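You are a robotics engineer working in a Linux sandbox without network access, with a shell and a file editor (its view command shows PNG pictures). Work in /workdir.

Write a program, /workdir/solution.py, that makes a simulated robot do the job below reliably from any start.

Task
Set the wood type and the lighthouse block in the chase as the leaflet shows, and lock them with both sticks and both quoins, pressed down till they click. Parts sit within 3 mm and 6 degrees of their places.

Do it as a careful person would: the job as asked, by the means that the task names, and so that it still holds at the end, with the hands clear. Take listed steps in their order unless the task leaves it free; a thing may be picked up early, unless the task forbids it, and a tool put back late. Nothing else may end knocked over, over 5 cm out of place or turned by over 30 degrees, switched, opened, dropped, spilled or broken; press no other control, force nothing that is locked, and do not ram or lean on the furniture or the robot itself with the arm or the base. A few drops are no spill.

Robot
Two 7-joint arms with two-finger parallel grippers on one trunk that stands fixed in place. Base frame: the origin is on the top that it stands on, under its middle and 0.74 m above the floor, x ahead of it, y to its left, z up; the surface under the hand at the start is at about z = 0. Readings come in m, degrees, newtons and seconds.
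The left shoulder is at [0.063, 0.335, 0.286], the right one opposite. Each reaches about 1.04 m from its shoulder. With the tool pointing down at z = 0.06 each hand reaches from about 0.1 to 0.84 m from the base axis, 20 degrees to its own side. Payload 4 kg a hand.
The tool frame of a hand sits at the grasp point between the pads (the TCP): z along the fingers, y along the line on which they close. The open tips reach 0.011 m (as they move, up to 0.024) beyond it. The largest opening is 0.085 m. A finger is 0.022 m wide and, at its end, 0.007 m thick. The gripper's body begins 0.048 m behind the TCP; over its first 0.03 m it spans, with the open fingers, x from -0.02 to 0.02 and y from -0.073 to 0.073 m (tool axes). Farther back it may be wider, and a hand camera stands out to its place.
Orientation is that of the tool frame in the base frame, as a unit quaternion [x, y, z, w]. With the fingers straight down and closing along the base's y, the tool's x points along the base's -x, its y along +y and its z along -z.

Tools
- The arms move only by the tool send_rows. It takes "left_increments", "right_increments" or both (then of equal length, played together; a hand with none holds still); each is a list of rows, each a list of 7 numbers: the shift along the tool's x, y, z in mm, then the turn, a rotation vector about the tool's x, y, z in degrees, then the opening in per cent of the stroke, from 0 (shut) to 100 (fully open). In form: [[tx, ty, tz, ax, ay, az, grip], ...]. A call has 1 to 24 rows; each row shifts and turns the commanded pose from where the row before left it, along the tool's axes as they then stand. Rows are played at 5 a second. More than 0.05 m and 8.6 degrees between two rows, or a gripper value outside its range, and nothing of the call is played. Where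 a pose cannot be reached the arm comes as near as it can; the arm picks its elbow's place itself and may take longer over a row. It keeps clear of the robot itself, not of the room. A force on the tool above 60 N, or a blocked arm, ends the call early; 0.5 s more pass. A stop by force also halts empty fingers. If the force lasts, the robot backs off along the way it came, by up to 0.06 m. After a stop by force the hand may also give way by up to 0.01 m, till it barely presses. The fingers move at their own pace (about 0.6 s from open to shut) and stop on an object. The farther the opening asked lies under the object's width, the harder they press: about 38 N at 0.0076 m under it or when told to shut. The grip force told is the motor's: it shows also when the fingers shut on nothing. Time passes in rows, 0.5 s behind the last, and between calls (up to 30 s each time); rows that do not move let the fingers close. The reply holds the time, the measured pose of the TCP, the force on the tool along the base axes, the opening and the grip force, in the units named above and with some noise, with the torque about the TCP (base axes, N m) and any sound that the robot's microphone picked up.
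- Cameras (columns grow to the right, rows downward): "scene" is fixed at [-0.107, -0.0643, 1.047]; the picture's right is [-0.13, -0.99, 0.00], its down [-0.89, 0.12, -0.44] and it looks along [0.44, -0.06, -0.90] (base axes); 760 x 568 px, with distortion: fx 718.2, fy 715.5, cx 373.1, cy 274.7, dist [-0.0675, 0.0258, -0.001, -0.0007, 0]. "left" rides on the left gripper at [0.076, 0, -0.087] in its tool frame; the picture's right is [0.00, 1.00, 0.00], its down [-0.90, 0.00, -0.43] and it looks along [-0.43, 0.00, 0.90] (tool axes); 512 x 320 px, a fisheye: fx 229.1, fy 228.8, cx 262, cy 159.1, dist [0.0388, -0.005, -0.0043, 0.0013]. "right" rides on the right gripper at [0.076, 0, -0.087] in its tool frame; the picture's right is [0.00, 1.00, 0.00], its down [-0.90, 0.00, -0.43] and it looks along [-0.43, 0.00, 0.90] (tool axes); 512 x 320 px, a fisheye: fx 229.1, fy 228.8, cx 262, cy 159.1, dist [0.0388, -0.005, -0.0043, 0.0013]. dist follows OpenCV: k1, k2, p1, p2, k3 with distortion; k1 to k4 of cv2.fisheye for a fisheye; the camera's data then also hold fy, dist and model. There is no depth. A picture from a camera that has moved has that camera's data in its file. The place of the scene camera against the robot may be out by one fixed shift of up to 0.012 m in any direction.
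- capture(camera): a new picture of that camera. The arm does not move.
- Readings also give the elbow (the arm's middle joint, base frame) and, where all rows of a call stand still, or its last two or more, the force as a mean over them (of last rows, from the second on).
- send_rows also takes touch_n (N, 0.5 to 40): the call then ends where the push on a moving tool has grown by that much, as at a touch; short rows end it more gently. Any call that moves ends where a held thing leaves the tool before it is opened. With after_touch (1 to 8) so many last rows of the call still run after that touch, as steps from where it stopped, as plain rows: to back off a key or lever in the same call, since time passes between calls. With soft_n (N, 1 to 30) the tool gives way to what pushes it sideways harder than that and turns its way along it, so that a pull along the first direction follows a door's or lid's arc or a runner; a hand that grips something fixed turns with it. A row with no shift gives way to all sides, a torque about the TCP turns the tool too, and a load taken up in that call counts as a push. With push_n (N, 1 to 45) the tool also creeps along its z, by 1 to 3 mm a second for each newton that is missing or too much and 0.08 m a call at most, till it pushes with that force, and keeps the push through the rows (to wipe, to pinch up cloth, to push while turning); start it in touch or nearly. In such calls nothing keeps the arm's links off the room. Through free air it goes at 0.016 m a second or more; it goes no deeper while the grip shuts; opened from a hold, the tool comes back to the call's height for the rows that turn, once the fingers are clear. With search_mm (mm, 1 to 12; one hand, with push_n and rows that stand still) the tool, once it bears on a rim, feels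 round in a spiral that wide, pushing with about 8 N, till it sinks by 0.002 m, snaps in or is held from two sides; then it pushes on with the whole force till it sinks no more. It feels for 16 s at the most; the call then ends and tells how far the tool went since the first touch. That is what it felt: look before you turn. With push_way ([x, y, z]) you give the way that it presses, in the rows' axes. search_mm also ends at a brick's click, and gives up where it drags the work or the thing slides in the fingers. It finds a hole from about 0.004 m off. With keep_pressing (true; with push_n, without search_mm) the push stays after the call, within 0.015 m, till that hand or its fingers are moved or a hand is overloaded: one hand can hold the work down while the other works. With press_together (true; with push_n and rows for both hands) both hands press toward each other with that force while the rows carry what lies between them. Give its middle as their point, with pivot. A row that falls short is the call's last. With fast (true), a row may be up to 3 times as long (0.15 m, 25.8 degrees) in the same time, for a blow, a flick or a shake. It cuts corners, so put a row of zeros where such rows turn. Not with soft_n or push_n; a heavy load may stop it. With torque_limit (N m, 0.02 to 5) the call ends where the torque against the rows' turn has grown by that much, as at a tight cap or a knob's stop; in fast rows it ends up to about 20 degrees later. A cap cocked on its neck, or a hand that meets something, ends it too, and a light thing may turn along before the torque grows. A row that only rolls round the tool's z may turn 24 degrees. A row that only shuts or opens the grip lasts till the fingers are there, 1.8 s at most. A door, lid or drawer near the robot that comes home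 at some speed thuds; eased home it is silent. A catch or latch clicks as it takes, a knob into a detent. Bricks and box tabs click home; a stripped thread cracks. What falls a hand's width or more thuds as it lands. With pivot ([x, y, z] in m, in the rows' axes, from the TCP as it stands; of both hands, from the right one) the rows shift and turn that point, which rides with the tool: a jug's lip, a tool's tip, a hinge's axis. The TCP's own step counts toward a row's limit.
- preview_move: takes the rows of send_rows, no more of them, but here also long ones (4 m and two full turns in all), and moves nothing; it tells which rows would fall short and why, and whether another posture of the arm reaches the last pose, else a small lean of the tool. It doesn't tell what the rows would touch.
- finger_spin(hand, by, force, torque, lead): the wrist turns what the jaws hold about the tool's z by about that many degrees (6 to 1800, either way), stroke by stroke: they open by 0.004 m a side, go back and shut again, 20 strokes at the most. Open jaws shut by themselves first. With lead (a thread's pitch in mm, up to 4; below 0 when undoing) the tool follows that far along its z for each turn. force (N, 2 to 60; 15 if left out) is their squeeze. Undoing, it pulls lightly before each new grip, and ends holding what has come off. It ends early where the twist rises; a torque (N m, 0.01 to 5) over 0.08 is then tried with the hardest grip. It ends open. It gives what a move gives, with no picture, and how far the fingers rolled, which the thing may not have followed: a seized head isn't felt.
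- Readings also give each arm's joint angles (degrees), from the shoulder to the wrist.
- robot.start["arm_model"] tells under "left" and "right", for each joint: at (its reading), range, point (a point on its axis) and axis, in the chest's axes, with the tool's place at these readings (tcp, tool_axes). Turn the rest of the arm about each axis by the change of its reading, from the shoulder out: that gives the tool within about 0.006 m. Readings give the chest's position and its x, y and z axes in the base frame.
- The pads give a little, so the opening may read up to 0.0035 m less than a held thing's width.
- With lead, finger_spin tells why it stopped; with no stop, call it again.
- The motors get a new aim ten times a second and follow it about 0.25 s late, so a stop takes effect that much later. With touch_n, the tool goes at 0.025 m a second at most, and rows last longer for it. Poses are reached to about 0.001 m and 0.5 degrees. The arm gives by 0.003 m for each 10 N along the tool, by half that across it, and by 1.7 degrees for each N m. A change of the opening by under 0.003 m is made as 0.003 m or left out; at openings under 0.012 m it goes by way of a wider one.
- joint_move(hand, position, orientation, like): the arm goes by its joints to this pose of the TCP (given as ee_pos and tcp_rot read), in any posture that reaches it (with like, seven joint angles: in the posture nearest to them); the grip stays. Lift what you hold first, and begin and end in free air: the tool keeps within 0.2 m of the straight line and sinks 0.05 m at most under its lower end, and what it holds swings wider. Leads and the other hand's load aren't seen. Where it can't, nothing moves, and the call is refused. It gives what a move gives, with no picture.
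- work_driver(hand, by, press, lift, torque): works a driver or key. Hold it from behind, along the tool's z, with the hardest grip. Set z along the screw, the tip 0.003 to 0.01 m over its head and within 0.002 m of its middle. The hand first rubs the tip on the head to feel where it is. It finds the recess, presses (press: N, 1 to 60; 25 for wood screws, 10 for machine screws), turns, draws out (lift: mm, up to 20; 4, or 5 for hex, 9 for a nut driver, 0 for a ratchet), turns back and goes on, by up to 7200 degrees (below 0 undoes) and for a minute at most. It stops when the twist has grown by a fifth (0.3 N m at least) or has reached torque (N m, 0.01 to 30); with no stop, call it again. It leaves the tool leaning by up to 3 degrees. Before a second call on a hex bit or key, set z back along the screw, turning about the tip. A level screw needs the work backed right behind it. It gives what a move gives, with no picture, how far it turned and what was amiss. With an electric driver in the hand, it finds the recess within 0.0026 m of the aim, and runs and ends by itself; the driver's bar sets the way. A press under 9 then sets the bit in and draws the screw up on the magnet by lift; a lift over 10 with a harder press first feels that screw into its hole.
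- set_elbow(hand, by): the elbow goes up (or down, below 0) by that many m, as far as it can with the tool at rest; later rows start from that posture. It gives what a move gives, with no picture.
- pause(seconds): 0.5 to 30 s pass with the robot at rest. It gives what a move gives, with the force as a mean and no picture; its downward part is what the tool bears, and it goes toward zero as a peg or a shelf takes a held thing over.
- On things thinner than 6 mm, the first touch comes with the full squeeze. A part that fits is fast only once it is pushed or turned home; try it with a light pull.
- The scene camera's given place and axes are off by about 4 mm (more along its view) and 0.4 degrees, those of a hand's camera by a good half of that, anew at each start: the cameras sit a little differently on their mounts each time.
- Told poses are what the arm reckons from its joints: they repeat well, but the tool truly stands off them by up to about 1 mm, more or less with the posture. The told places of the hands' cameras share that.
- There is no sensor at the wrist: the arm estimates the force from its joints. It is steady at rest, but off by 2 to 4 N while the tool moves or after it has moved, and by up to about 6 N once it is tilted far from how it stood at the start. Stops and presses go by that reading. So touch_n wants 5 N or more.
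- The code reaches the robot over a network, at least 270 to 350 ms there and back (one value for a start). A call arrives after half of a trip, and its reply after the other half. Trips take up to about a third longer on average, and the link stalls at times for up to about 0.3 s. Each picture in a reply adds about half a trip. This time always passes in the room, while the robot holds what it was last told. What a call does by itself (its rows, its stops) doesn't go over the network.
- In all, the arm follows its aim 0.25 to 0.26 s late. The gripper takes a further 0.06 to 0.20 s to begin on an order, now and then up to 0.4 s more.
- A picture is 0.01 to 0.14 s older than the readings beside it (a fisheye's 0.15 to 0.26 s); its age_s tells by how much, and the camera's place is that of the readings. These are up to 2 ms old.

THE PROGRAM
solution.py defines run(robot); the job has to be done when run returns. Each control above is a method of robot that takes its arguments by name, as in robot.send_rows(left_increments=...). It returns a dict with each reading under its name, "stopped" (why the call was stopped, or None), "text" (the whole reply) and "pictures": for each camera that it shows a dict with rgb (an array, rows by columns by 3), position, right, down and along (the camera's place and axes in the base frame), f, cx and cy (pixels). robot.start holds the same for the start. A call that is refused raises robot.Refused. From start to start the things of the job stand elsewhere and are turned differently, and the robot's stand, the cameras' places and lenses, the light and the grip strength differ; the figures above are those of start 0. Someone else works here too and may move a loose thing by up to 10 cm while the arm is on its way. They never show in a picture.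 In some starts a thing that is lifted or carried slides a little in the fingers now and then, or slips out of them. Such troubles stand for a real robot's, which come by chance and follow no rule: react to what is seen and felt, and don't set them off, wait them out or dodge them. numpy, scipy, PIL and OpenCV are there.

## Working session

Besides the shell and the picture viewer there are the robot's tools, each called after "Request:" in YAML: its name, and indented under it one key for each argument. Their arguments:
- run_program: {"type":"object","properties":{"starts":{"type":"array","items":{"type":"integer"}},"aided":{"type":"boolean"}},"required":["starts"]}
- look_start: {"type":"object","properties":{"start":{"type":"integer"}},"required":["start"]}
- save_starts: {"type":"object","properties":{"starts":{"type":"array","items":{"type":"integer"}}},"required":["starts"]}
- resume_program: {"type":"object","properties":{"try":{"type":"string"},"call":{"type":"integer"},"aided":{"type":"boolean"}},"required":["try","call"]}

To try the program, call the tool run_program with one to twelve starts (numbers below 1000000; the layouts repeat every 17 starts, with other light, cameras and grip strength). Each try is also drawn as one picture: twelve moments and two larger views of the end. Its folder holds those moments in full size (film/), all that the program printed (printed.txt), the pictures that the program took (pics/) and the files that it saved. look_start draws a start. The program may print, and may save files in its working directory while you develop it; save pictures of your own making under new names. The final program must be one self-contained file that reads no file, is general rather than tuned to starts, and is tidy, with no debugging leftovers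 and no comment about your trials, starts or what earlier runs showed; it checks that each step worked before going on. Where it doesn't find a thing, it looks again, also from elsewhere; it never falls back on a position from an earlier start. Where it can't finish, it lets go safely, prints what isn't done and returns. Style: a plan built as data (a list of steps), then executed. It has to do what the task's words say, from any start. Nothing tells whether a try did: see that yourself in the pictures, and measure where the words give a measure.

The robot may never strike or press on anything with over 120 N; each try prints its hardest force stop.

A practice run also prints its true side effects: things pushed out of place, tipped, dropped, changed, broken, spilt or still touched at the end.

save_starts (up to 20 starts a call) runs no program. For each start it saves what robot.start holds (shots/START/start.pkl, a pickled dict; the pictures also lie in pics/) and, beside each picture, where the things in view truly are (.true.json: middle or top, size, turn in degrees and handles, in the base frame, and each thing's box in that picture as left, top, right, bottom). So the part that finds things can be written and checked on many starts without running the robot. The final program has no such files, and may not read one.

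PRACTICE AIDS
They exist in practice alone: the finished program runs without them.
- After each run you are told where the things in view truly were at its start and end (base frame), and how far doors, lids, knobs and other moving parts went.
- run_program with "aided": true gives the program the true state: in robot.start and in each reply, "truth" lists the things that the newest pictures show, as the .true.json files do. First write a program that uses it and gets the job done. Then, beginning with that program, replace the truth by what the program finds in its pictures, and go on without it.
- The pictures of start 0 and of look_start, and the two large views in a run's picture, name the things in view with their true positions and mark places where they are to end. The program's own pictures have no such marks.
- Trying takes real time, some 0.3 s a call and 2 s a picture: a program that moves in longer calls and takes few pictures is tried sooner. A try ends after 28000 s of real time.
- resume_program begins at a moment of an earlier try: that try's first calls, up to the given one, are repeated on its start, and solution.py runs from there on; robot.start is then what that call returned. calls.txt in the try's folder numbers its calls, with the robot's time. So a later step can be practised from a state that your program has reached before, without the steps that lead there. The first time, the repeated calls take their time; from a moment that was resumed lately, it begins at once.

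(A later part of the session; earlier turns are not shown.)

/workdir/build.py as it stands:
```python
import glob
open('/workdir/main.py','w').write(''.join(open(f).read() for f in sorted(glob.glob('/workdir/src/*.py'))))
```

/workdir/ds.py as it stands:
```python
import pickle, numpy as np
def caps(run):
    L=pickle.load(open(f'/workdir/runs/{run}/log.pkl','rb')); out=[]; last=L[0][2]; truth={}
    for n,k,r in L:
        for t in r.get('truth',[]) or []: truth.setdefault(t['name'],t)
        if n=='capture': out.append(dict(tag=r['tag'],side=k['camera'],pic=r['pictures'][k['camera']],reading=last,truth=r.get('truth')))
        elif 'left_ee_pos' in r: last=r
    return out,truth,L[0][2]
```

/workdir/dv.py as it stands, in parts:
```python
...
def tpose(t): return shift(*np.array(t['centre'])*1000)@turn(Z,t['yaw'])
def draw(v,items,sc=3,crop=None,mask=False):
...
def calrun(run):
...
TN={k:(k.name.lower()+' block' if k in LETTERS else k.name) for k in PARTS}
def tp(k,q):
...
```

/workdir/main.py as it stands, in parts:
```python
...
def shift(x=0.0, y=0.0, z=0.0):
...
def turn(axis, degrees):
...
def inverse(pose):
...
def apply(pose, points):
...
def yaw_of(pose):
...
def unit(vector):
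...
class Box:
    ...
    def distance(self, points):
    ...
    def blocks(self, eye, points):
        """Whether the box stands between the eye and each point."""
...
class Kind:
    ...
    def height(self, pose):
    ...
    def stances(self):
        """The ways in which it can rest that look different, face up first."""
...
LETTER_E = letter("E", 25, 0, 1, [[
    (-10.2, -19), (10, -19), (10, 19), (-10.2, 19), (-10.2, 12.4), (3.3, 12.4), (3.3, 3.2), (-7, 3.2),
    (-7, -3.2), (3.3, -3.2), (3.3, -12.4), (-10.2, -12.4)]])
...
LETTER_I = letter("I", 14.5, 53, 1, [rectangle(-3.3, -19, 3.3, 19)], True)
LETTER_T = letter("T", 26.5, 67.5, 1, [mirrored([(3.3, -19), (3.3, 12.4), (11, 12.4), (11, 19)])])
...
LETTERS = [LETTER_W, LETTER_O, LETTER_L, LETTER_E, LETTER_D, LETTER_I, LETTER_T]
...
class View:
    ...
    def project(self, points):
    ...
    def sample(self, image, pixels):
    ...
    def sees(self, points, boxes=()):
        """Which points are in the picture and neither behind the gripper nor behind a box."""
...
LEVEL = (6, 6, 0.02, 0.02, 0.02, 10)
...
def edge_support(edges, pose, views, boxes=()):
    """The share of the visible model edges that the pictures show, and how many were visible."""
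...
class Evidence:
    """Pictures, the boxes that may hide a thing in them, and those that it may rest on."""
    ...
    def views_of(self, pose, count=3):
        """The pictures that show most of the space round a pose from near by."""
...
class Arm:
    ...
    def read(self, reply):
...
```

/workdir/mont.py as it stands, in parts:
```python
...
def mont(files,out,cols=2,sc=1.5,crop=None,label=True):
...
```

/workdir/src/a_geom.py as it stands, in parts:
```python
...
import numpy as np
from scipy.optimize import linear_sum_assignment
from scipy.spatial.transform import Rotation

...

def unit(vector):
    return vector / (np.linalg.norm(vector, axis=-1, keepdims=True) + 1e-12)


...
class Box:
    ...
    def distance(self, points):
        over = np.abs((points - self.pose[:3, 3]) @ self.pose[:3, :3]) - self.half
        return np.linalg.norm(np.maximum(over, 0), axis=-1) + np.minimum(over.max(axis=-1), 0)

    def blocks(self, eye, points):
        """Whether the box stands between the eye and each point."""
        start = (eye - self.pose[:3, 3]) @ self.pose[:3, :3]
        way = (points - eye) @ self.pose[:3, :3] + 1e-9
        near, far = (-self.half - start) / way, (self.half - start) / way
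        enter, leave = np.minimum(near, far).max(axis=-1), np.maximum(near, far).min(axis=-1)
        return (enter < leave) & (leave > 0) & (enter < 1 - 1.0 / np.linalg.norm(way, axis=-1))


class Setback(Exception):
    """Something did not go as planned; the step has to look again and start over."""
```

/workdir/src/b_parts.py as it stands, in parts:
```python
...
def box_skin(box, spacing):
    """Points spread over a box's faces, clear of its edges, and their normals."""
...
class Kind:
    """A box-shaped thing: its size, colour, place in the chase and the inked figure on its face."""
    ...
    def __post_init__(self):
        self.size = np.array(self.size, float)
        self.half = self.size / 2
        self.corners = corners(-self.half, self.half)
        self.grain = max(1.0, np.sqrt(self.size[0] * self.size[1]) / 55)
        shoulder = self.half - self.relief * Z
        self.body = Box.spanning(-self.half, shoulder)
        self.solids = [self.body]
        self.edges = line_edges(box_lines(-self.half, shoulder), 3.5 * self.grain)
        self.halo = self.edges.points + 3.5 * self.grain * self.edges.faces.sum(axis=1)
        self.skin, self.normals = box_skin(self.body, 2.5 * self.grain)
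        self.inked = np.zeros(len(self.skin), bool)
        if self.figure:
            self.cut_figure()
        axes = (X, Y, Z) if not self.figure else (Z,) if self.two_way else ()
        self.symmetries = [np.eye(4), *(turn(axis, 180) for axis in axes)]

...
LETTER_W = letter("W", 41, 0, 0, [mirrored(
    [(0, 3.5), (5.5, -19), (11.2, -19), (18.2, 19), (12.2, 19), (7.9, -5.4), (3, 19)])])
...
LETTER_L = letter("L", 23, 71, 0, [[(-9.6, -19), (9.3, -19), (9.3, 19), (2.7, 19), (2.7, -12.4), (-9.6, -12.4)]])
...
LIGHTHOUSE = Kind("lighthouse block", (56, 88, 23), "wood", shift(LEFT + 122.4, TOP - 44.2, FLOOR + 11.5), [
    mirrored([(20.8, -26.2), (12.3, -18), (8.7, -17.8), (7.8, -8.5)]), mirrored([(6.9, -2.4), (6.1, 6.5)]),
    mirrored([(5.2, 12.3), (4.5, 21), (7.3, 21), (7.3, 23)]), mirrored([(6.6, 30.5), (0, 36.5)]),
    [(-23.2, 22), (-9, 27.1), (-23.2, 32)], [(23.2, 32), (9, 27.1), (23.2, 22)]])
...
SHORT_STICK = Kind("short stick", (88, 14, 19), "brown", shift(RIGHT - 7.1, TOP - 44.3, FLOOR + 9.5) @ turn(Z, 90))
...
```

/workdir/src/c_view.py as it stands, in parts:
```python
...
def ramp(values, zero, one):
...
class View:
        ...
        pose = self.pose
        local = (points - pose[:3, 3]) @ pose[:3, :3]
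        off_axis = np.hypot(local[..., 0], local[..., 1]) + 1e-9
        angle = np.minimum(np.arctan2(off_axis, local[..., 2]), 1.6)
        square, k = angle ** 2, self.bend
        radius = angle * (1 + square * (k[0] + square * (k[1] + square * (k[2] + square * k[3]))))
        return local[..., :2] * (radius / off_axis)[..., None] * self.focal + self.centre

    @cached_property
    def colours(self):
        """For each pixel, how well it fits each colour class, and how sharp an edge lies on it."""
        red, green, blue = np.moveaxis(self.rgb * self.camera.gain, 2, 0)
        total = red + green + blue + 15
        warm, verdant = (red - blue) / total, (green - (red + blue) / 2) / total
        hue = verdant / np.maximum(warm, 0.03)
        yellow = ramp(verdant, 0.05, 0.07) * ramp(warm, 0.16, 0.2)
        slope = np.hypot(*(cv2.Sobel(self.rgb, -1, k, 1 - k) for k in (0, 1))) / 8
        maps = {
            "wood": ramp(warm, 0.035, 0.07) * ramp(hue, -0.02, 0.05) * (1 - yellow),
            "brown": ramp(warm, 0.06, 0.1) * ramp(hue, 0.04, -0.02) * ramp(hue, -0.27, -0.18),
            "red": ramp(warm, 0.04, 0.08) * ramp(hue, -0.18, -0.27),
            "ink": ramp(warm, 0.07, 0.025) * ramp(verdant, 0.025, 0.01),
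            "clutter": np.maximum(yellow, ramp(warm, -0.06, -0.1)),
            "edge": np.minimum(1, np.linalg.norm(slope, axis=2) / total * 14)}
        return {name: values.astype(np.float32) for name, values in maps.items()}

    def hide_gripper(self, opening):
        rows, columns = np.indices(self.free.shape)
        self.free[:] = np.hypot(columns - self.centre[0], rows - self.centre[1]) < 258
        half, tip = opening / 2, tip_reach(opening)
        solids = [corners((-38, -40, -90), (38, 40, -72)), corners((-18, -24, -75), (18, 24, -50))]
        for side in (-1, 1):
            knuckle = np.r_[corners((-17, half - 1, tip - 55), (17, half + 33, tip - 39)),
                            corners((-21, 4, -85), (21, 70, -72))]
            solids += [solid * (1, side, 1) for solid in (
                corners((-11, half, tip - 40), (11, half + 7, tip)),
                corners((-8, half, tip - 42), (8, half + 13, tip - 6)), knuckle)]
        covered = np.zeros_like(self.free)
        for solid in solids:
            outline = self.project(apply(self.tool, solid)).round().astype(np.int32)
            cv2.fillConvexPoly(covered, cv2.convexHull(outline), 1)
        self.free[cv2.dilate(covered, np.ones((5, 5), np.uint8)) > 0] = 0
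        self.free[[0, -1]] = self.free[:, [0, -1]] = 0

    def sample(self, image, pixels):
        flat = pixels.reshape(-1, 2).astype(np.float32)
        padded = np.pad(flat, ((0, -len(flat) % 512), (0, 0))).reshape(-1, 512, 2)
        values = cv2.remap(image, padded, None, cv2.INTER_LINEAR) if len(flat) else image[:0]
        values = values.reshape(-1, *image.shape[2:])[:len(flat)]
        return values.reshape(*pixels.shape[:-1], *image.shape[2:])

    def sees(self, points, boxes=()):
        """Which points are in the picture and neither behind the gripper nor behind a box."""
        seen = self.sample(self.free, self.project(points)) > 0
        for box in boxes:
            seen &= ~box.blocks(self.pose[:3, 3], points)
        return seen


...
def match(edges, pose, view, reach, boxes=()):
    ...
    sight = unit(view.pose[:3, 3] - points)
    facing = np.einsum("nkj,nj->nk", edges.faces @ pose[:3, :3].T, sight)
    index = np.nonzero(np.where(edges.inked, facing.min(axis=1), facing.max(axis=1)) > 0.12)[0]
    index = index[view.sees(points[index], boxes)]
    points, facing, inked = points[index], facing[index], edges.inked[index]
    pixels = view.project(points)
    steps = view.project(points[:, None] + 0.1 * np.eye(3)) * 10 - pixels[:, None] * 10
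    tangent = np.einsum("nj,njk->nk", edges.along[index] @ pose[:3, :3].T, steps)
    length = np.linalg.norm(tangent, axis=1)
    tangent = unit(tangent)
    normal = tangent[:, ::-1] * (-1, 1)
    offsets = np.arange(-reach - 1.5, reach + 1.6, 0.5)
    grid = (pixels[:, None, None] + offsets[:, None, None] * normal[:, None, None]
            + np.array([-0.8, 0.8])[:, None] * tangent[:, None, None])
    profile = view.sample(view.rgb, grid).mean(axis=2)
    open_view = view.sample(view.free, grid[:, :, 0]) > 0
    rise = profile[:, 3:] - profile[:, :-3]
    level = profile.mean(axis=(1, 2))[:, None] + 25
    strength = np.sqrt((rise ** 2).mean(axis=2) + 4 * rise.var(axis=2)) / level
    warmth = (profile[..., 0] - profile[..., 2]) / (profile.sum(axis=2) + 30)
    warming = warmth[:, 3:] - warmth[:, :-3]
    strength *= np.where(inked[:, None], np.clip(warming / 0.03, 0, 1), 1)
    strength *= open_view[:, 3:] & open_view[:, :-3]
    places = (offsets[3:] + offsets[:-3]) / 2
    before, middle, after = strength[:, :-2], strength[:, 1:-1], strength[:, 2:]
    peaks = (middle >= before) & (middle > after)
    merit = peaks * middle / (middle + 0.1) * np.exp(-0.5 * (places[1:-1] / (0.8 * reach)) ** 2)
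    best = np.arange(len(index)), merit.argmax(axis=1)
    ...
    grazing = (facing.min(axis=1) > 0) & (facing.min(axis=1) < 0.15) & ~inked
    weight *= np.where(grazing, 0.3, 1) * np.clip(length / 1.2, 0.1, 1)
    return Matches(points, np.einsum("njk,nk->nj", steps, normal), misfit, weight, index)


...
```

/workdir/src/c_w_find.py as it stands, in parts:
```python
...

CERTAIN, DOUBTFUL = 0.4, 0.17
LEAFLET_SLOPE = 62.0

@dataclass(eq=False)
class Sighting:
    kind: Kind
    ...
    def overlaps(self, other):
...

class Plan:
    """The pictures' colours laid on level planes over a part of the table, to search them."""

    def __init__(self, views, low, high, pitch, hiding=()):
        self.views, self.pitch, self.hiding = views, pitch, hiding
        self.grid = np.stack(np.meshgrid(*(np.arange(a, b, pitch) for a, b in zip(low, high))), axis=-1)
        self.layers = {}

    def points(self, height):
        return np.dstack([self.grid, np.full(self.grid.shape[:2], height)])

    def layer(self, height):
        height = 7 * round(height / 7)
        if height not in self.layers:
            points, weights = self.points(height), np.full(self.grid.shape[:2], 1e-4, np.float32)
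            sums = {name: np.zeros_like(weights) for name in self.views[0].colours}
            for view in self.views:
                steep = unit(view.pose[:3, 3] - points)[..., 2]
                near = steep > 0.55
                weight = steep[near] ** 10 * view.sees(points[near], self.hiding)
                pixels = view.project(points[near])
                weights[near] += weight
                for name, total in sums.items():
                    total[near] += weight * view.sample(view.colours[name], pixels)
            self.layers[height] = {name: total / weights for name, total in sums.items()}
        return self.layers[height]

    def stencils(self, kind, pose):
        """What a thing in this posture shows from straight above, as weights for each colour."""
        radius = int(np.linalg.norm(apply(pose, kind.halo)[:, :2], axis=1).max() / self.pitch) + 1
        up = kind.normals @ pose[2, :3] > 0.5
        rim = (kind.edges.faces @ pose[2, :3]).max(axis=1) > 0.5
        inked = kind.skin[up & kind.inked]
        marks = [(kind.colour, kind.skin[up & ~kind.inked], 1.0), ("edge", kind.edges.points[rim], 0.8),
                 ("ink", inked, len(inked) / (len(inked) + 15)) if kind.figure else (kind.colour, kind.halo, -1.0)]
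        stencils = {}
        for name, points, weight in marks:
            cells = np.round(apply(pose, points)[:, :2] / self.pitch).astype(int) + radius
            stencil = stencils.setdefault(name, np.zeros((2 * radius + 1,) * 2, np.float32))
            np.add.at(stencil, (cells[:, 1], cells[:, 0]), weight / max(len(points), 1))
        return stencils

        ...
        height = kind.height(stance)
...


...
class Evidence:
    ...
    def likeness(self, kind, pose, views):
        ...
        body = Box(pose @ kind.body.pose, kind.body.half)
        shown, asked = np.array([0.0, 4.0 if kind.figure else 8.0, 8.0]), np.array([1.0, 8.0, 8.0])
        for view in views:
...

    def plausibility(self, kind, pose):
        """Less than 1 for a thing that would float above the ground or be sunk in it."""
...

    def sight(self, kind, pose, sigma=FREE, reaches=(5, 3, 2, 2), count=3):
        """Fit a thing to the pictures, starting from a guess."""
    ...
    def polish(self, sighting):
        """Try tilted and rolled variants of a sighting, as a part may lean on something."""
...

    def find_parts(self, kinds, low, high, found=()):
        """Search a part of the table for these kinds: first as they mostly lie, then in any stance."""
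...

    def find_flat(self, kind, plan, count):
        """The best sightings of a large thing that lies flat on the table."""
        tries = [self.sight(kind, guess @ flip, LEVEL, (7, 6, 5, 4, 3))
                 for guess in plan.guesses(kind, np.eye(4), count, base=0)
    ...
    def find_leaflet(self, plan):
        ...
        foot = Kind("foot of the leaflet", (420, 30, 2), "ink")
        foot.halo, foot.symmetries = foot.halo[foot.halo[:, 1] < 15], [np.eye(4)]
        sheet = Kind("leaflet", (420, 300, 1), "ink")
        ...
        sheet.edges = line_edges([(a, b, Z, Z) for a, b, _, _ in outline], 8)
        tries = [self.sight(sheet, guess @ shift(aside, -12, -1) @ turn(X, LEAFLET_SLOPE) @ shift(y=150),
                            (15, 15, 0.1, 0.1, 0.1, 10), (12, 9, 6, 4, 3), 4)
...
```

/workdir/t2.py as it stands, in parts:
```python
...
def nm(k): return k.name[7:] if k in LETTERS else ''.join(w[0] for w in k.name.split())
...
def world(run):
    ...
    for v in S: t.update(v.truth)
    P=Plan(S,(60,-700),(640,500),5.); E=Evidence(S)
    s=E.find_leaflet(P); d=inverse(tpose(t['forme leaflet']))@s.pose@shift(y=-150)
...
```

```bash
sleep 45; cat /tmp/bash_jobs.1000/cc0f5d5223bd/stdout | tail -22; cd /workdir; cat > t1.py <<'EOF'
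from dv import *; import mont
ims=[]
for run,k in(('005_start0',LETTER_E),('005_start5',LETTER_I),('005_start7',LETTER_T),('006_start21',LETTER_T),('006_start29',LETTER_T),('006_start32',LETTER_E),('006_start33',LETTER_E)):
    V,t,cams,Tc=calrun(run); S=[v for v in V if v.tag=='survey']; T=tp(k,t[TN[k]])
    ims+=[draw(v,[],3.2,(T[:3,3],32)) for v in Evidence(S).views_of(T,2)]+[draw(v,[],2,(T[:3,3],51.2)) for v in V if v.tag==TN[k]]
mont.mont(ims,'v/a.png',8,1)
EOF
python t1.py
```

```text
start32 leaf 0.45 [ -2. -93.] 75s W 0.42; O 0.43; L 0.38; E MISSING(90); D 0.29; I 0.34; T 0.46; lb 0.35; ls 0.58; ss 0.51; lq 0.7
         3942502 function calls (3925271 primitive calls) in 79.279 seconds

   Ordered by: internal time

   ncalls  tottime  percall  cumtime  percall filename:lineno(function)
     4927   54.152    0.011   54.152    0.011 {filter2D}
   150984    5.643    0.000    5.643    0.000 {method 'reduce' of 'numpy.ufunc' objects}
     5104    2.246    0.000    9.322    0.002 main.py:427(match)
    21984    1.728    0.000    1.786    0.000 main.py:331(project)
       45    1.189    0.026   64.751    1.439 main.py:603(guesses)
     1428    0.975    0.001    3.311    0.002 main.py:98(distance)
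    22791    0.970    0.000    0.970    0.000 {remap}
    42522    0.773    0.000    2.454    0.000 _linalg.py:2623(norm)
    12590    0.754    0.000    1.977    0.000 main.py:102(blocks)
       45    0.736    0.016    3.657    0.081 main.py:572(layer)
     1769    0.665    0.000   54.879    0.031 {built-in method builtins.sum}
    23032    0.371    0.000    2.249    0.000 _arraypad_impl.py:544(pad)
     1769    0.327    0.000    0.811    0.000 main.py:588(stencils)
    23036    0.314    0.000    0.448    0.000 _stride_tricks_impl.py:340(_broadcast_to)
    23032    0.292    0.000    3.808    0.000 main.py:376(sample)
      194    0.280    0.001    0.284    0.001 _shape_base_impl.py:676(dstack)
```

View /workdir/v/a.png

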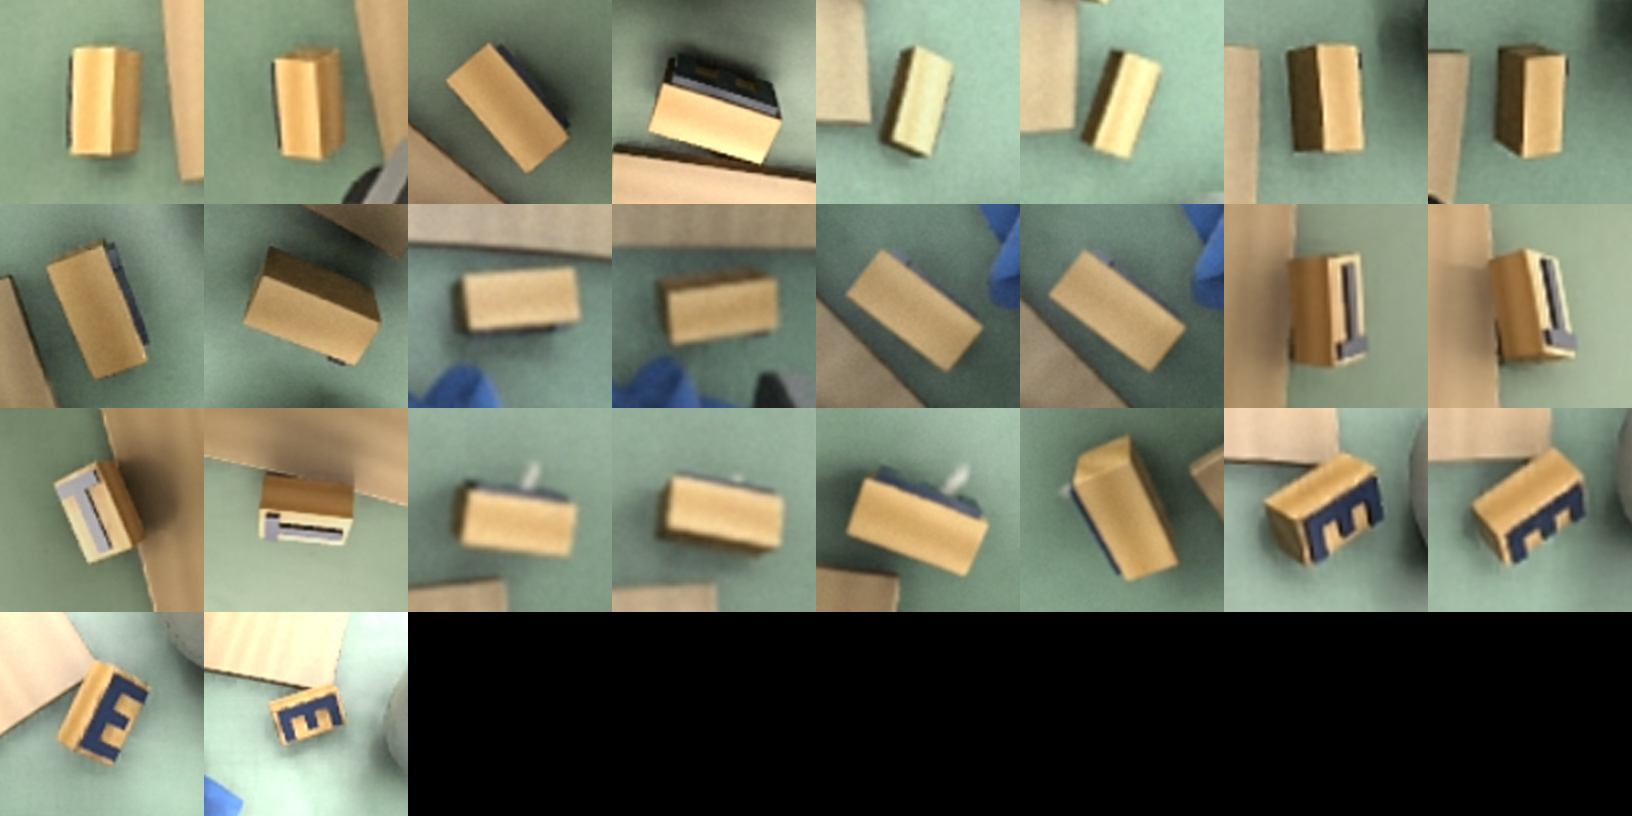

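```bash
cd /workdir && python - <<'EOF'
s=open('src/c_w_find.py').read()
a=s.index('class Plan:'); b=s.index('@dataclass\nclass Evidence')
s=s[:a]+'''class Plan:
    """The pictures' colours laid on a level plane over a part of the table, to search them."""

    def __init__(self, views, low, high, height, pitch, hiding=()):
        self.height, self.pitch = height, pitch
        x, y = np.meshgrid(*(np.arange(a, b, pitch) for a, b in zip(low, high)))
        self.points = points = np.dstack([x, y, np.full(x.shape, height)])
        self.seen = np.full(x.shape, 1e-5, np.float32)
        sums = {name: np.zeros_like(self.seen) for name in views[0].colours}
        for view in views:
            steep = unit(view.pose[:3, 3] - points)[..., 2]
            near = steep > 0.5
            weight = steep[near] ** 10 * view.sees(points[near], hiding)
            pixels = view.project(points[near])
            self.seen[near] += weight
            for name, total in sums.items():
                total[near] += weight * view.sample(view.colours[name], pixels)
        self.colours = {name: total / self.seen for name, total in sums.items()}
        self.toward = unit(views[0].pose[:3, 3] - points.mean(axis=(0, 1))) if len(views) == 1 else Z

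    def blurred(self, values, width):
        return cv2.GaussianBlur(values.astype(np.float32), (0, 0), width / self.pitch)

    def stencils(self, kind, pose):
        """What a thing at this pose shows on the plane, as weights for each colour."""
        toward = self.toward @ pose[:3, :3]
        area = np.maximum(kind.normals @ toward, 0) * ~kind.body.blocks(500 * toward, kind.skin)
        rim = np.where(kind.edges.inked, *(pick(kind.edges.faces @ toward, axis=1) for pick in (np.min, np.max)))
        marks = [(kind.colour, kind.skin, area * ~kind.inked, 1.0), ("edge", kind.edges.points, rim > 0.12, 1.0)]
        if kind.figure:
            marks.append(("ink", kind.skin, area * kind.inked, 1.0))
        if kind.colour != "wood" or not kind.figure:
            beside = ~kind.body.blocks(500 * toward, kind.halo - 500 * toward)
            marks.append((kind.colour, kind.halo, beside, -1.0))
        radius, stencils = int(1.25 * np.linalg.norm(kind.halo, axis=1).max() / self.pitch) + 2, {}
        for name, points, weights, sign in marks:
            placed = apply(pose, points)
            flat = placed[:, :2] - (placed[:, 2:] - self.height) * self.toward[:2] / self.toward[2]
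            cells = np.clip(np.round(flat / self.pitch).astype(int), -radius, radius) + radius
            stencil = stencils.setdefault(name, np.zeros((2 * radius + 1,) * 2, np.float32))
            np.add.at(stencil, (cells[:, 1], cells[:, 0]), sign * weights / (weights.sum() + 10))
        return stencils

    def guesses(self, kind, stance, count=1, base=5.0, near=None):
        """The likeliest poses of a thing that rests in a given stance, each with a rough score."""
        rest = shift(z=base + kind.height(stance) / 2) @ stance
        repeats = any((stance @ flip)[2, :3] @ stance[2, :3] > 0.99 for flip in kind.symmetries[1:])
        step = np.degrees(2.2 * self.pitch / np.linalg.norm(apply(stance, kind.corners)[0, :2]))
        best, chosen = np.full(self.seen.shape, -1.0, np.float32), np.zeros(self.seen.shape)
        for yaw in np.arange(0, 180 if repeats else 360, min(step, 12)):
            score = sum(cv2.filter2D(self.colours[name], -1, stencil, borderType=cv2.BORDER_CONSTANT)
                        for name, stencil in self.stencils(kind, turn(Z, yaw) @ rest).items())
            chosen[score > best] = yaw
            best = np.maximum(best, score)
        if near is not None:
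            best[np.linalg.norm(self.points - near, axis=2) > kind.half.max() + 5] = -1
        found = []
        for _ in range(count):
            peak = np.unravel_index(best.argmax(), best.shape)
            pose = shift(*self.points[peak][:2]) @ turn(Z, chosen[peak]) @ rest
            found.append(Sighting(kind, pose, best[peak]))
            best[np.linalg.norm(self.points - self.points[peak], axis=2) < 8 * kind.grain ** 2] = -1
        return found


'''+s[b:]
a=s.index('    def find_parts('); b=s.index('    def find_flat(')
s=s[:a]+'''    def spots(self, low, high):
        """Places where something of the parts' colours stands out from the ground, and its colour."""
        plan = Plan(self.views, low, high, 12.0, 3.0, self.hiding)
        edge = plan.colours["edge"].copy()
        for box in self.ground:
            edge[np.abs(Box(box.pose, box.half + 50 * Z).distance(plan.points)) < 6] = 0
        near = {name: plan.blurred(plan.colours[name], 5) for name in ("wood", "brown", "red")}
        interest = plan.blurred(edge * np.minimum(1, 2 * sum(near.values())), 8)
        found = []
        while interest.max() > 0.1 and len(found) < 60:
            peak = np.unravel_index(interest.argmax(), interest.shape)
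            colours = [name for name in near if near[name][peak] > (0.5 if name == "wood" else 0.15)]
            found.append((plan.points[peak] + 5 * Z, colours))
            interest[np.linalg.norm(plan.points - plan.points[peak], axis=2) < 26] = 0
        return found

    def explain(self, spot, kinds, thorough):
        """Sightings of these kinds at a spot, best first: as they mostly lie, or in any stance."""
        guesses = []
        for view in self.views_of(shift(*spot), 2 if thorough else 1):
            plans = {}
            for kind in kinds:
                span = 20 * np.ceil(kind.half.max() / 10 + 0.5)
                if span not in plans:
                    plans[span] = Plan([view], spot[:2] - span, spot[:2] + span, 20.0, 2 + span // 120, self.hiding)
                leaning = [turn(axis, 28 * side) for axis in (X, Y) for side in (-1, 1)] * (kind in LETTERS)
                for stance in kind.stances + leaning if thorough else kind.stances[:1 if kind.figure else 2]:
                    guesses += plans[span].guesses(kind, stance, near=spot)
        guesses.sort(key=lambda one: -one.score)
        chosen = [one for colour in ("wood", "brown", "red")
                  for one in [one for one in guesses if one.kind.colour == colour][:14 if thorough else 4]]
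        tries = sorted((self.sight(one.kind, one.pose) for one in chosen), key=lambda one: -one.score)
        tries = [one if one.score > CERTAIN else self.polish(one)
                 for one in tries[:4 if thorough else 2] if one.score > max(0.04, 0.5 * tries[0].score)]
        return sorted(tries, key=lambda one: -one.score)

    def find_parts(self, kinds, low, high, found=()):
        """Search a part of the table for those of the kinds that are not among the found ones."""
        spots, found, pending = self.spots(low, high), list(found), []

        def accept(sightings, least):
            for one in sorted(sightings, key=lambda one: -one.score):
                if one.score > least and not any(one.kind is other.kind or one.overlaps(other) for other in found):
                    found.append(one)

        for thorough in (False, True):
            for spot, colours in spots:
                missing = [kind for kind in kinds
                           if kind.colour in colours and all(one.kind is not kind for one in found)]
                if missing and all(one.box.distance(spot) > 10 for one in found):
                    sightings = self.explain(spot, missing, thorough)
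                    pending += sightings
                    accept(sightings, CERTAIN)
            accept(pending, DOUBTFUL if thorough else LIKELY)
        return found

'''+s[b:]
s=s.replace('CERTAIN, DOUBTFUL = 0.4, 0.17','CERTAIN, LIKELY, DOUBTFUL = 0.42, 0.3, 0.15')
s=s.replace('guess @ flip, LEVEL','guess.pose @ flip, LEVEL').replace('guess @ shift(aside','guess.pose @ shift(aside')
open('src/c_w_find.py','w').write(s)
s=open('t2.py').read()
s=s.replace('(640,500),5.)','(640,500),12.,5.)')
open('t2.py','w').write(s)
EOF
python build.py; export OMP_NUM_THREADS=1 OPENBLAS_NUM_THREADS=1; (python t2.py 005_start0 005_start5 005_start7 006_start18 006_start20 > v/o1.txt 2>&1 &  python t2.py 006_start21 006_start26 006_start29 006_start32 006_start33 > v/o2.txt 2>&1; wait); cat v/o1.txt v/o2.txt
```

```text
Still running in the background as job /tmp/bash_jobs.1000/46905ab2a653 (pid 2103).
```

```bash
cd /workdir; cat v/o1.txt v/o2.txt; top -bn1 | head -12; nproc
```

```text
start21 leaf 0.35 [  0. -93.] 41s W 0.34; O 0.51; L 0.43; E 0.45; D 0.50; I 0.39; T 0.17 t176/90; lb 0.33; ls 0.53 d4; ss 0.57; lq 0.58; sq 0.59; 
start26 leaf 0.33 [  1. -93.] 93s W 0.54; O 0.55; L 0.45; E 0.32; D 0.40; I 0.47; T 0.50; lb 0.20; ls 0.43; ss 0.39; lq 0.63; sq 0.50; 
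start29 leaf 0.00 [ 24. -76.] 137s W 0.64; O 0.64; L 0.31 d8 t14/0; E 0.39; D 0.53; I 0.41; T 0.31 t46/28; lb MISSING(0); ls 0.39 d6; ss 0.51; lq 0.46; sq 0.45; 
start32 leaf 0.03 [  6. -49.] 117s W 0.42; O 0.43; L 0.41; E 0.24; D 0.28; I 0.34; T 0.46; lb 0.35; ls 0.58; ss 0.48; lq 0.66; sq 0.49; 
start33 leaf 0.44 [ -0. -93.] 54s W 0.58; O 0.55; L 0.54; E MISSING(32); D 0.54; I 0.53; T 0.40; lb 0.32; ls 0.53; ss 0.46; lq 0.44; sq 0.52; 
top - 03:47:50 up  1:39,  0 users,  load average: 1.11, 1.48, 1.19
Tasks: 84 total, 2 running, 82 sleep, 0 d-sleep, 0 stopped, 0 zombie
%Cpu(s): 51.2 us,  2.4 sy,  0.0 ni, 46.3 id,  0.0 wa,  0.0 hi,  0.0 si,  0.0 st 
MiB Mem :   3984.7 total,   3126.4 free,    718.4 used,    359.8 buff/cache     
MiB Swap:      0.0 total,      0.0 free,      0.0 used.   3266.4 avail Mem 

  PID USER      PR  NI    VIRT    RES    SHR S  %CPU  %MEM     TIME+ COMMAND
 2108 agent     20   0  770748 459024  56852 R  98.8  11.2   9:41.85 python3.13
    1 root      10 -10   65788  13384   9976 S   0.0   0.3   0:21.65 process_a+
    2 root      20   0       0      0      0 S   0.0   0.0   0:00.00 kthreadd
    3 root      20   0       0      0      0 S   0.0   0.0   0:00.00 pool_work+
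    4 root       0 -20       0      0      0 I   0.0   0.0   0:00.00 kworker/R+
2
```

```bash
kill -- -$(cat /tmp/bash_jobs.1000/46905ab2a653/pid); cd /workdir; cat v/o1.txt; export OMP_NUM_THREADS=1 OPENBLAS_NUM_THREADS=1; cat > t1.py <<'EOF'
from t2 import *
ims=[]
for run in ('006_start33','006_start29','005_start0'):
    V,S,t,hide,gr=world(run); E=Evidence(S,hide,gr); sp=E.spots((60,-680),(560,480))
    P=Plan(S,(60,-680),(560,480),12.,1.3,hide); c=P.colours
    im=(np.dstack([c['ink'],c['wood']*.6+c['edge']*.4,np.maximum(c['red']+c['brown']*.5,c['edge']*.6)])*255).clip(0,255).astype(np.uint8).copy()
    for i,(p,cs) in enumerate(sp): cv2.putText(im,'%d%s'%(i,''.join(x[0] for x in cs)),tuple(((p[:2]-(60,-680))/1.3).astype(int)),0,.45,(255,255,255),1)
    ims.append(im); print(len(sp))
mont.mont(ims,'v/a.png',3,1)
EOF
python t1.py; timeout 200 python -m cProfile -s tottime t2.py 006_start33 | head -16 | cut -c1-130
```

```text
start33 leaf 0.44 [ -0. -93.] 60
start29 leaf 0.00 [ 24. -76.] 60
start0 leaf 0.05 [ -4. -21.] 60
start33 leaf 0.44 [ -0. -93.] 61s W 0.58; O 0.55; L 0.54; E MISSING(32); D 0.54; I 0.53; T 0.40; lb 0.32; ls 0.53; ss 0.46; lq 0.4
         7878048 function calls (7852622 primitive calls) in 63.441 seconds

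   Ordered by: internal time

   ncalls  tottime  percall  cumtime  percall filename:lineno(function)
    32185   29.564    0.001   29.564    0.001 {filter2D}
   374084    6.300    0.000    6.300    0.000 {method 'reduce' of 'numpy.ufunc' objects}
     9488    3.906    0.000   15.915    0.002 main.py:427(match)
    32673    1.964    0.000    1.964    0.000 {method 'at' of 'numpy.ufunc' objects}
    10891    1.907    0.000    8.820    0.001 main.py:584(stencils)
    39728    1.712    0.000    1.796    0.000 main.py:331(project)
    34148    1.617    0.000    4.159    0.000 main.py:102(blocks)
    41598    0.999    0.000    0.999    0.000 {remap}
    45087    0.743    0.000    0.768    0.000 main.py:51(apply)
    93306    0.711    0.000    1.754    0.000 _linalg.py:2623(norm)
```

View /workdir/v/a.png

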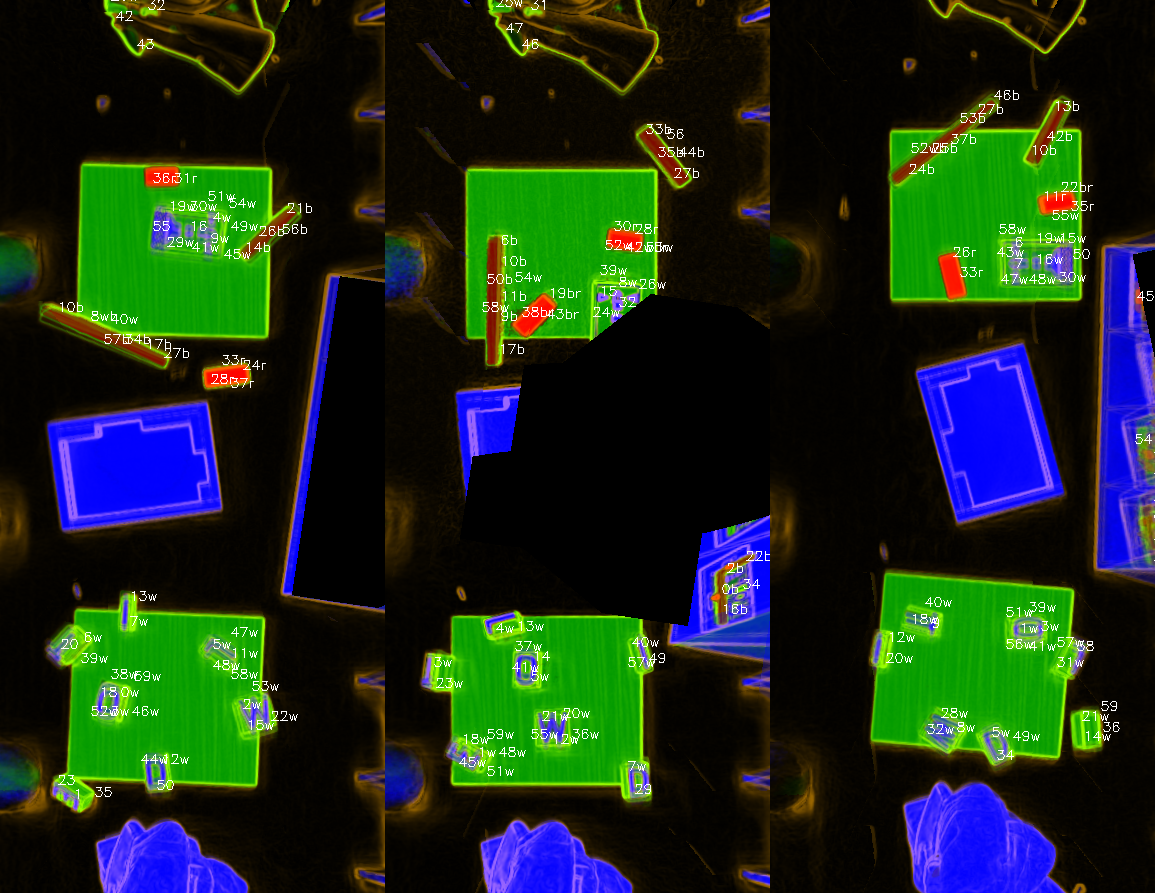

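```bash
cd /workdir && python - <<'EOF'
s=open('src/c_w_find.py').read()
a=s.index('    def stencils('); b=s.index('@dataclass\nclass Evidence')
s=s[:a]+'''    @cached_property
    def spectra(self):
        return {name: fft.rfft2(values) for name, values in self.colours.items()}

    def agreement(self, kind, poses):
        """For each of the poses, shifted to each cell, how well the colours agree with the thing."""
        toward = self.toward @ poses[:, :3, :3]
        skin, inked, halo = kind.skin[::3], kind.inked[::3], kind.halo[::2]
        far = 500 * toward[:, None]
        area = np.maximum(toward @ kind.normals[::3].T, 0) * ~kind.body.blocks(far, skin)
        facing = np.einsum("nkj,aj->kan", kind.edges.faces, toward)
        rim = np.where(kind.edges.inked, np.minimum(*facing), np.maximum(*facing)) > 0.12
        marks = [(kind.colour, skin, area * ~inked, 1.0), ("edge", kind.edges.points, rim, 1.0),
                 ("ink", skin, area * inked, 1.0) if kind.figure
                 else (kind.colour, halo, ~kind.body.blocks(far, halo - far), -1.0)]
        total, (rows, columns) = 0, self.seen.shape
        for name, points, weights, sign in marks:
            which, point = np.nonzero(weights)
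            placed = np.einsum("nij,nj->ni", poses[which, :3, :3], points[point]) + poses[which, :3, 3]
            flat = placed[:, :2] - (placed[:, 2:] - self.height) * self.toward[:2] / self.toward[2]
            x, y = np.round(flat / self.pitch).astype(int).T
            stencils = np.zeros((len(poses), rows, columns), np.float32)
            shares = sign * weights[which, point] / (weights.sum(axis=1)[which] + 4)
            np.add.at(stencils, (which, -y % rows, -x % columns), shares.astype(np.float32))
            total = total + fft.rfft2(stencils) * self.spectra[name]
        return fft.irfft2(total, (rows, columns))

    def guesses(self, kind, stance, count=1, base=5.0, near=None):
        """The likeliest poses of a thing that rests in a given stance, each with a rough score."""
        rest = shift(z=base + kind.height(stance) / 2) @ stance
        repeats = any((stance @ flip)[2, :3] @ stance[2, :3] > 0.99 for flip in kind.symmetries[1:])
        step = np.degrees(2.2 * self.pitch / np.linalg.norm(apply(stance, kind.corners)[0, :2]))
        poses = np.array([turn(Z, yaw) @ rest for yaw in np.arange(0, 180 if repeats else 360, min(step, 12))])
        scores = self.agreement(kind, poses)
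        best, found = scores.max(axis=0), []
        if near is not None:
            best[np.linalg.norm(self.points - near, axis=2) > kind.half.max() + 5] = -1
        for _ in range(count):
            peak = np.unravel_index(best.argmax(), best.shape)
            pose = shift(*self.points[peak][:2]) @ poses[scores[:, peak[0], peak[1]].argmax()]
            found.append(Sighting(kind, pose, best[peak]))
            best[np.linalg.norm(self.points - self.points[peak], axis=2) < 8 * kind.grain ** 2] = -1
        return found


'''+s[b:]
a=s.index('        near = {name: plan.blurred'); b=s.index('    def explain(')
s=s[:a]+'''        near = {name: plan.blurred(plan.colours[name], 8) for name in ("wood", "brown", "red")}
        interest = plan.blurred(edge * ramp(sum(near.values()), 0.1, 0.4), 10)
        peaks = (interest == cv2.dilate(interest, np.ones((7, 7)))) & (interest > 0.07)
        return [(plan.points[peak] + 5 * Z,
                 [name for name in near if near[name][peak] > (0.25 if name == "wood" else 0.15)])
                for peak in sorted(zip(*np.nonzero(peaks)), key=lambda peak: -interest[peak])]

'''+s[b:]
s=s.replace("span = 20 * np.ceil(kind.half.max() / 10 + 0.5)","span = 48 if kind.half.max() < 30 else 96 if kind.half.max() < 50 else 180")
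a=s.index('        tries = [self.sight(sheet')
s=s[:a]+'''
        def best(poses):
            return max((self.sight(sheet, pose, (15, 15, 0.1, 0.1, 0.1, 10), (12, 9, 6, 4, 3), 4)
                        for pose in poses), key=lambda one: one.score)

        rough = best(guess.pose @ shift(0, -12, -1) @ turn(X, LEAFLET_SLOPE) @ shift(y=150)
                     for guess in plan.guesses(foot, np.eye(4), 16, base=0))
        return best(rough.pose @ shift(aside) for aside in range(-60, 61, 30))
'''
open('src/c_w_find.py','w').write(s)
s=open('src/a_geom.py').read()
s=s.replace('from scipy.optimize import linear_sum_assignment\n','from scipy import fft, ndimage\n')
a=s.index('        start = (eye - self.pose'); b=s.index('class Setback')
s=s[:a]+'''        start = (eye - self.pose[:3, 3]) @ self.pose[:3, :3]
        way = (points - eye) @ self.pose[:3, :3] + 1e-9
        near, far = (-self.half - start) / way, (self.half - start) / way
        enter = np.maximum.reduce(np.moveaxis(np.minimum(near, far), -1, 0).copy())
        leave = np.minimum.reduce(np.moveaxis(np.maximum(near, far), -1, 0).copy())
        return (enter < leave) & (leave > 0) & (enter < 1 - 1.0 / length(way))


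'''+s[b:]
s=s.replace('''def unit(vector):
    return vector / (np.linalg.norm(vector, axis=-1, keepdims=True) + 1e-12)''','''def length(vectors):
    return np.sqrt(np.einsum("...i,...i", vectors, vectors))


def unit(vectors):
    return vectors / (length(vectors)[..., None] + 1e-12)''')
s=s.replace('''        return np.linalg.norm(np.maximum(over, 0), axis=-1) + np.minimum(over.max(axis=-1), 0)''','''        return length(np.maximum(over, 0)) + np.minimum(largest(over), 0)''')
s=s.replace('''        enter = np.maximum.reduce(np.moveaxis(np.minimum(near, far), -1, 0).copy())
        leave = np.minimum.reduce(np.moveaxis(np.maximum(near, far), -1, 0).copy())
''','''        enter, leave = largest(np.minimum(near, far)), -largest(-np.maximum(near, far))
''')
s=s.replace('''def unit(''','''def largest(vectors):
    return np.maximum(np.maximum(vectors[..., 0], vectors[..., 1]), vectors[..., 2])


def unit(''')
open('src/a_geom.py','w').write(s)
s=open('src/c_view.py').read()
a=s.index('    profile = view.sample(view.rgb, grid)'); b=s.index('    strength *= np.where(inked')
s=s[:a]+'''    samples = view.sample(view.rgb, grid)
    profile = (samples[:, :, 0] + samples[:, :, 1]) / 2
    open_view = view.sample(view.free, grid[:, :, 0]) > 0
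    rise, grey = profile[:, 3:] - profile[:, :-3], profile @ np.full(3, 1 / 3, np.float32)
    variance = length(rise) ** 2 / 3 - (grey[:, 3:] - grey[:, :-3]) ** 2
    strength = np.sqrt(np.abs(length(rise) ** 2 / 3 + 4 * variance)) / (grey.mean(axis=1)[:, None] + 25)
    warmth = (profile[..., 0] - profile[..., 2]) / (3 * grey + 30)
    warming = warmth[:, 3:] - warmth[:, :-3]
'''+s[b:]
s=s.replace('    length = np.linalg.norm(tangent, axis=1)\n    tangent = unit(tangent)','    scale, tangent = length(tangent), unit(tangent)').replace('np.clip(length / 1.2','np.clip(scale / 1.2')
a=s.index('        flat = pixels.reshape'); b=s.index('    def sees(')
s=s[:a]+'''        count = pixels.size // 2
        table = np.zeros((count // 128 + 1, 128, 2), np.float32)
        table.reshape(-1, 2)[:count] = pixels.reshape(-1, 2)
        values = cv2.remap(image, table, None, cv2.INTER_LINEAR).reshape(-1, *image.shape[2:])
        return values[:count].reshape(pixels.shape[:-1] + image.shape[2:])

'''+s[b:]
open('src/c_view.py','w').write(s)
EOF
python build.py; export OMP_NUM_THREADS=1 OPENBLAS_NUM_THREADS=1; timeout 200 python -m cProfile -s tottime t2.py 006_start33 | head -16 | cut -c1-170
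```

```text
start33 leaf 0.44 [ -0. -93.] 10s W 0.58; O 0.55; L 0.54; E 0.38; D 0.54; I 0.53; T 0.40; lb 0.32; ls 0.53; ss 0.47; lq 0.44; sq 0.51; 
         2775528 function calls (2750101 primitive calls) in 12.224 seconds

   Ordered by: internal time

   ncalls  tottime  percall  cumtime  percall filename:lineno(function)
     5295    2.297    0.000    5.355    0.001 main.py:435(match)
    23063    0.983    0.000    1.027    0.000 main.py:339(project)
      351    0.730    0.002    2.352    0.007 main.py:596(agreement)
     1509    0.643    0.000    0.643    0.000 {built-in method scipy.fft._pocketfft.pypocketfft.r2c}
    12860    0.629    0.000    0.887    0.000 main.py:110(blocks)
    64456    0.560    0.000    0.560    0.000 {built-in method numpy._core._multiarray_umath.c_einsum}
    24216    0.495    0.000    0.495    0.000 {remap}
    39448    0.391    0.000    0.391    0.000 {method 'reduce' of 'numpy.ufunc' objects}
    24216    0.234    0.000    0.830    0.000 main.py:384(sample)
      351    0.228    0.001    0.228    0.001 {built-in method scipy.fft._pocketfft.pypocketfft.c2r}
```

```bash
cd /workdir; cat > par.sh <<'EOF'
export OMP_NUM_THREADS=1 OPENBLAS_NUM_THREADS=1
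(timeout 500 python $1 005_start0 005_start5 005_start7 006_start18 006_start20 > v/o1.txt 2>&1 &  timeout 500 python $1 006_start21 006_start26 006_start29 006_start32 006_start33 > v/o2.txt 2>&1; wait); cat v/o1.txt v/o2.txt
EOF
bash par.sh t2.py
```

```text
start0 leaf 0.33 [  3. -92.] 6s W 0.53; O 0.54; L 0.45; E 0.25 t175/90; D 0.59; I 0.28; T 0.56; lb 0.31; ls 0.58; ss 0.52; lq 0.52; sq 0.41; 
start5 leaf 0.08 [ 9. 15.] 17s W 0.43; O 0.58; L 0.59; E 0.46; D 0.54; I 0.30; T 0.49; lb 0.25 d5; ls MISSING(7); ss 0.51 d242 t6/90; lq 0.33 d6; sq 0.38 d5; 
start7 leaf 0.08 [ 16. -57.] 4s W 0.55; O 0.51; L 0.48; E 0.49; D 0.48; I 0.47; T 0.23; lb 0.42; ls 0.59; ss 0.50; lq 0.56; sq 0.54; 
start18 leaf 0.34 [ -2. -93.] 7s W 0.39; O 0.55; L 0.34; E 0.43; D 0.44; I 0.34; T 0.46; lb 0.28; ls 0.57; ss 0.51; lq 0.55; sq 0.62; 
start20 leaf 0.07 [19. 16.] 9s W 0.42; O 0.43; L 0.41; E 0.49; D 0.39; I 0.46; T 0.49; lb 0.29; ls 0.62; ss 0.43; lq 0.53; sq 0.51; 
start21 leaf 0.35 [  0. -93.] 9s W 0.33; O 0.51; L 0.43; E 0.45; D 0.50; I 0.37; T 0.16 d9 t168/90; lb 0.33; ls 0.53 d4; ss 0.57; lq 0.58; sq 0.58; 
start26 leaf 0.33 [  1. -93.] 14s W 0.54; O 0.55; L 0.45; E 0.32; D 0.40; I 0.47; T 0.50; lb 0.20; ls 0.43; ss 0.39; lq 0.63; sq 0.50; 
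start29 leaf 0.10 [-37. -60.] 10s W 0.60; O 0.64; L 0.47; E 0.39; D 0.53; I 0.38; T 0.30 t45/28; lb 0.33; ls 0.38 d5; ss 0.51; lq 0.45; sq 0.47; 
start32 leaf 0.03 [  6. -49.] 8s W 0.42; O 0.43; L 0.38; E 0.24; D 0.29; I 0.34; T 0.46; lb 0.35; ls 0.58; ss 0.49; lq 0.66; sq 0.49; 
start33 leaf 0.44 [ -0. -93.] 6s W 0.58; O 0.55; L 0.54; E 0.38; D 0.54; I 0.53; T 0.40; lb 0.32; ls 0.53; ss 0.47; lq 0.44; sq 0.51; 
```

```bash
cd /workdir && python - <<'EOF'
s=open('src/b_parts.py').read()
s=s.replace('''        self.halo = self.edges.points + 3.5 * self.grain * self.edges.faces.sum(axis=1)
        self.skin, self.normals = box_skin(self.body, 2.5 * self.grain)
''','''        self.skin, self.normals = box_skin(self.body, 2.5 * self.grain)
        points, normals = box_skin(self.body, 4 * self.grain)
        self.halo = points + 4.5 * self.grain * normals
        self.halo_sides = (normals @ np.r_[np.eye(3), -np.eye(3)].T > 0.5).astype(float)
''')
open('src/b_parts.py','w').write(s)
s=open('src/c_w_find.py').read()
a=s.index('        shown, asked = np.array'); b=s.index('    def plausibility')
s=s[:a]+'''        shown, asked = np.array([0.0, 4.0 if kind.figure else 8.0]), np.array([1.0, 8.0])
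        spilt, round_it = np.zeros(6), np.full(6, 4.0)
        for view in views:
            eye = view.pose[:3, 3]
            area = np.maximum((normals * unit(eye - skin)).sum(axis=1) - 0.15, 0)
            area *= view.sees(skin, [*self.hiding, body]) * (250 / np.linalg.norm(eye - pose[:3, 3])) ** 2
            pixels = view.project(skin)
            for k, (colour, share) in enumerate(((kind.colour, ~kind.inked), ("ink", kind.inked))):
                shown[k] += view.sample(view.colours[colour], pixels[share]) @ area[share]
                asked[k] += area[share].sum()
            if not kind.figure:
                beside = ~Box(pose, kind.half + 2.5 * kind.grain).blocks(eye, 2 * halo - eye)
                beside &= view.sees(halo, self.hiding)
                spilt += (beside * view.sample(view.colours[kind.colour], view.project(halo))) @ kind.halo_sides
                round_it += beside @ kind.halo_sides
        solids = [Box(pose @ solid.pose, solid.half) for solid in kind.solids]
        support, count = edge_support(kind.edges, pose, views, [*self.hiding, *solids])
        self.detail = np.r_[shown / asked, 1 - (spilt / round_it).max(), support]
        return support * count / (count + 10) * np.prod((shown / asked) ** (2, 1)) * (1 - (spilt / round_it).max())

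'''+s[b:]
s=s.replace("foot.halo[foot.halo[:, 1] < 15]","foot.halo[foot.halo[:, 1] < 14]")
open('src/c_w_find.py','w').write(s)
EOF
python build.py; cat > t1.py <<'EOF'
from t2 import *
for run in ('006_start32','006_start26','005_start0'):
    V,S,t,hide,gr=world(run); E=Evidence(S,hide,gr); print()
    P=Plan(S,(60,-700),(640,500),12.,5.); foot = Kind("foot of the leaflet", (420, 30, 2), "ink"); foot.halo, foot.symmetries = foot.halo[foot.halo[:, 1] < 14], [np.eye(4)]
    for g in P.guesses(foot,np.eye(4),4,base=0): d=inverse(tpose(t['forme leaflet']))@g.pose; print('%.2f'%g.score,d[:2,3].round(),round(yaw_of(d)),end='; ')
    print()
    for k in (LIGHTHOUSE,LETTER_I,LETTER_L,LETTER_W,SHORT_STICK):
        s=E.sight(k,tp(k,t[TN[k]])); print(nm(k),'%.2f'%s.score,E.detail,end=' ')
    print()
EOF
python t1.py
```

```text
start32 leaf 0.09 [-16. -60.] 
1.35 [ -1. -88.] 179; 1.24 [-36. -86.] 179; 1.23 [  7. -49.] 1; 1.23 [ 34. -81.] -178; 
lb 0.31 [0.7  0.93 1.   0.7 ] I 0.33 [0.93 0.77 1.   0.53] L 0.41 [0.93 0.84 1.   0.6 ] W 0.41 [0.96 0.81 1.   0.57] ss 0.08 [0.9  1.   0.89 0.42] 
start26 leaf 0.32 [-36. -94.] 
1.28 [  3. -84.] 1; 1.16 [ 38. -85.] 1; 1.15 [-33. -84.] 1; 1.12 [ 8. 22.] 4; 
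lb 0.19 [0.58 0.95 1.   0.62] I 0.47 [0.99 0.84 1.   0.61] L 0.49 [0.96 0.86 1.   0.64] W 0.55 [0.97 0.92 1.   0.68] ss 0.40 [0.77 1.   1.   0.7 ] 
start0 leaf 0.31 [-21. -92.] 
1.20 [  2. -83.] -178; 1.12 [ -8. -48.] 1; 1.11 [ 13. -18.] -14; 1.09 [ 3. 22.] -178; 
lb 0.31 [0.7  0.94 1.   0.7 ] I 0.29 [0.76 0.74 1.   0.69] L 0.47 [0.96 0.79 1.   0.66] W 0.53 [0.96 0.87 1.   0.72] ss 0.52 [0.87 1.   1.   0.73] 
```

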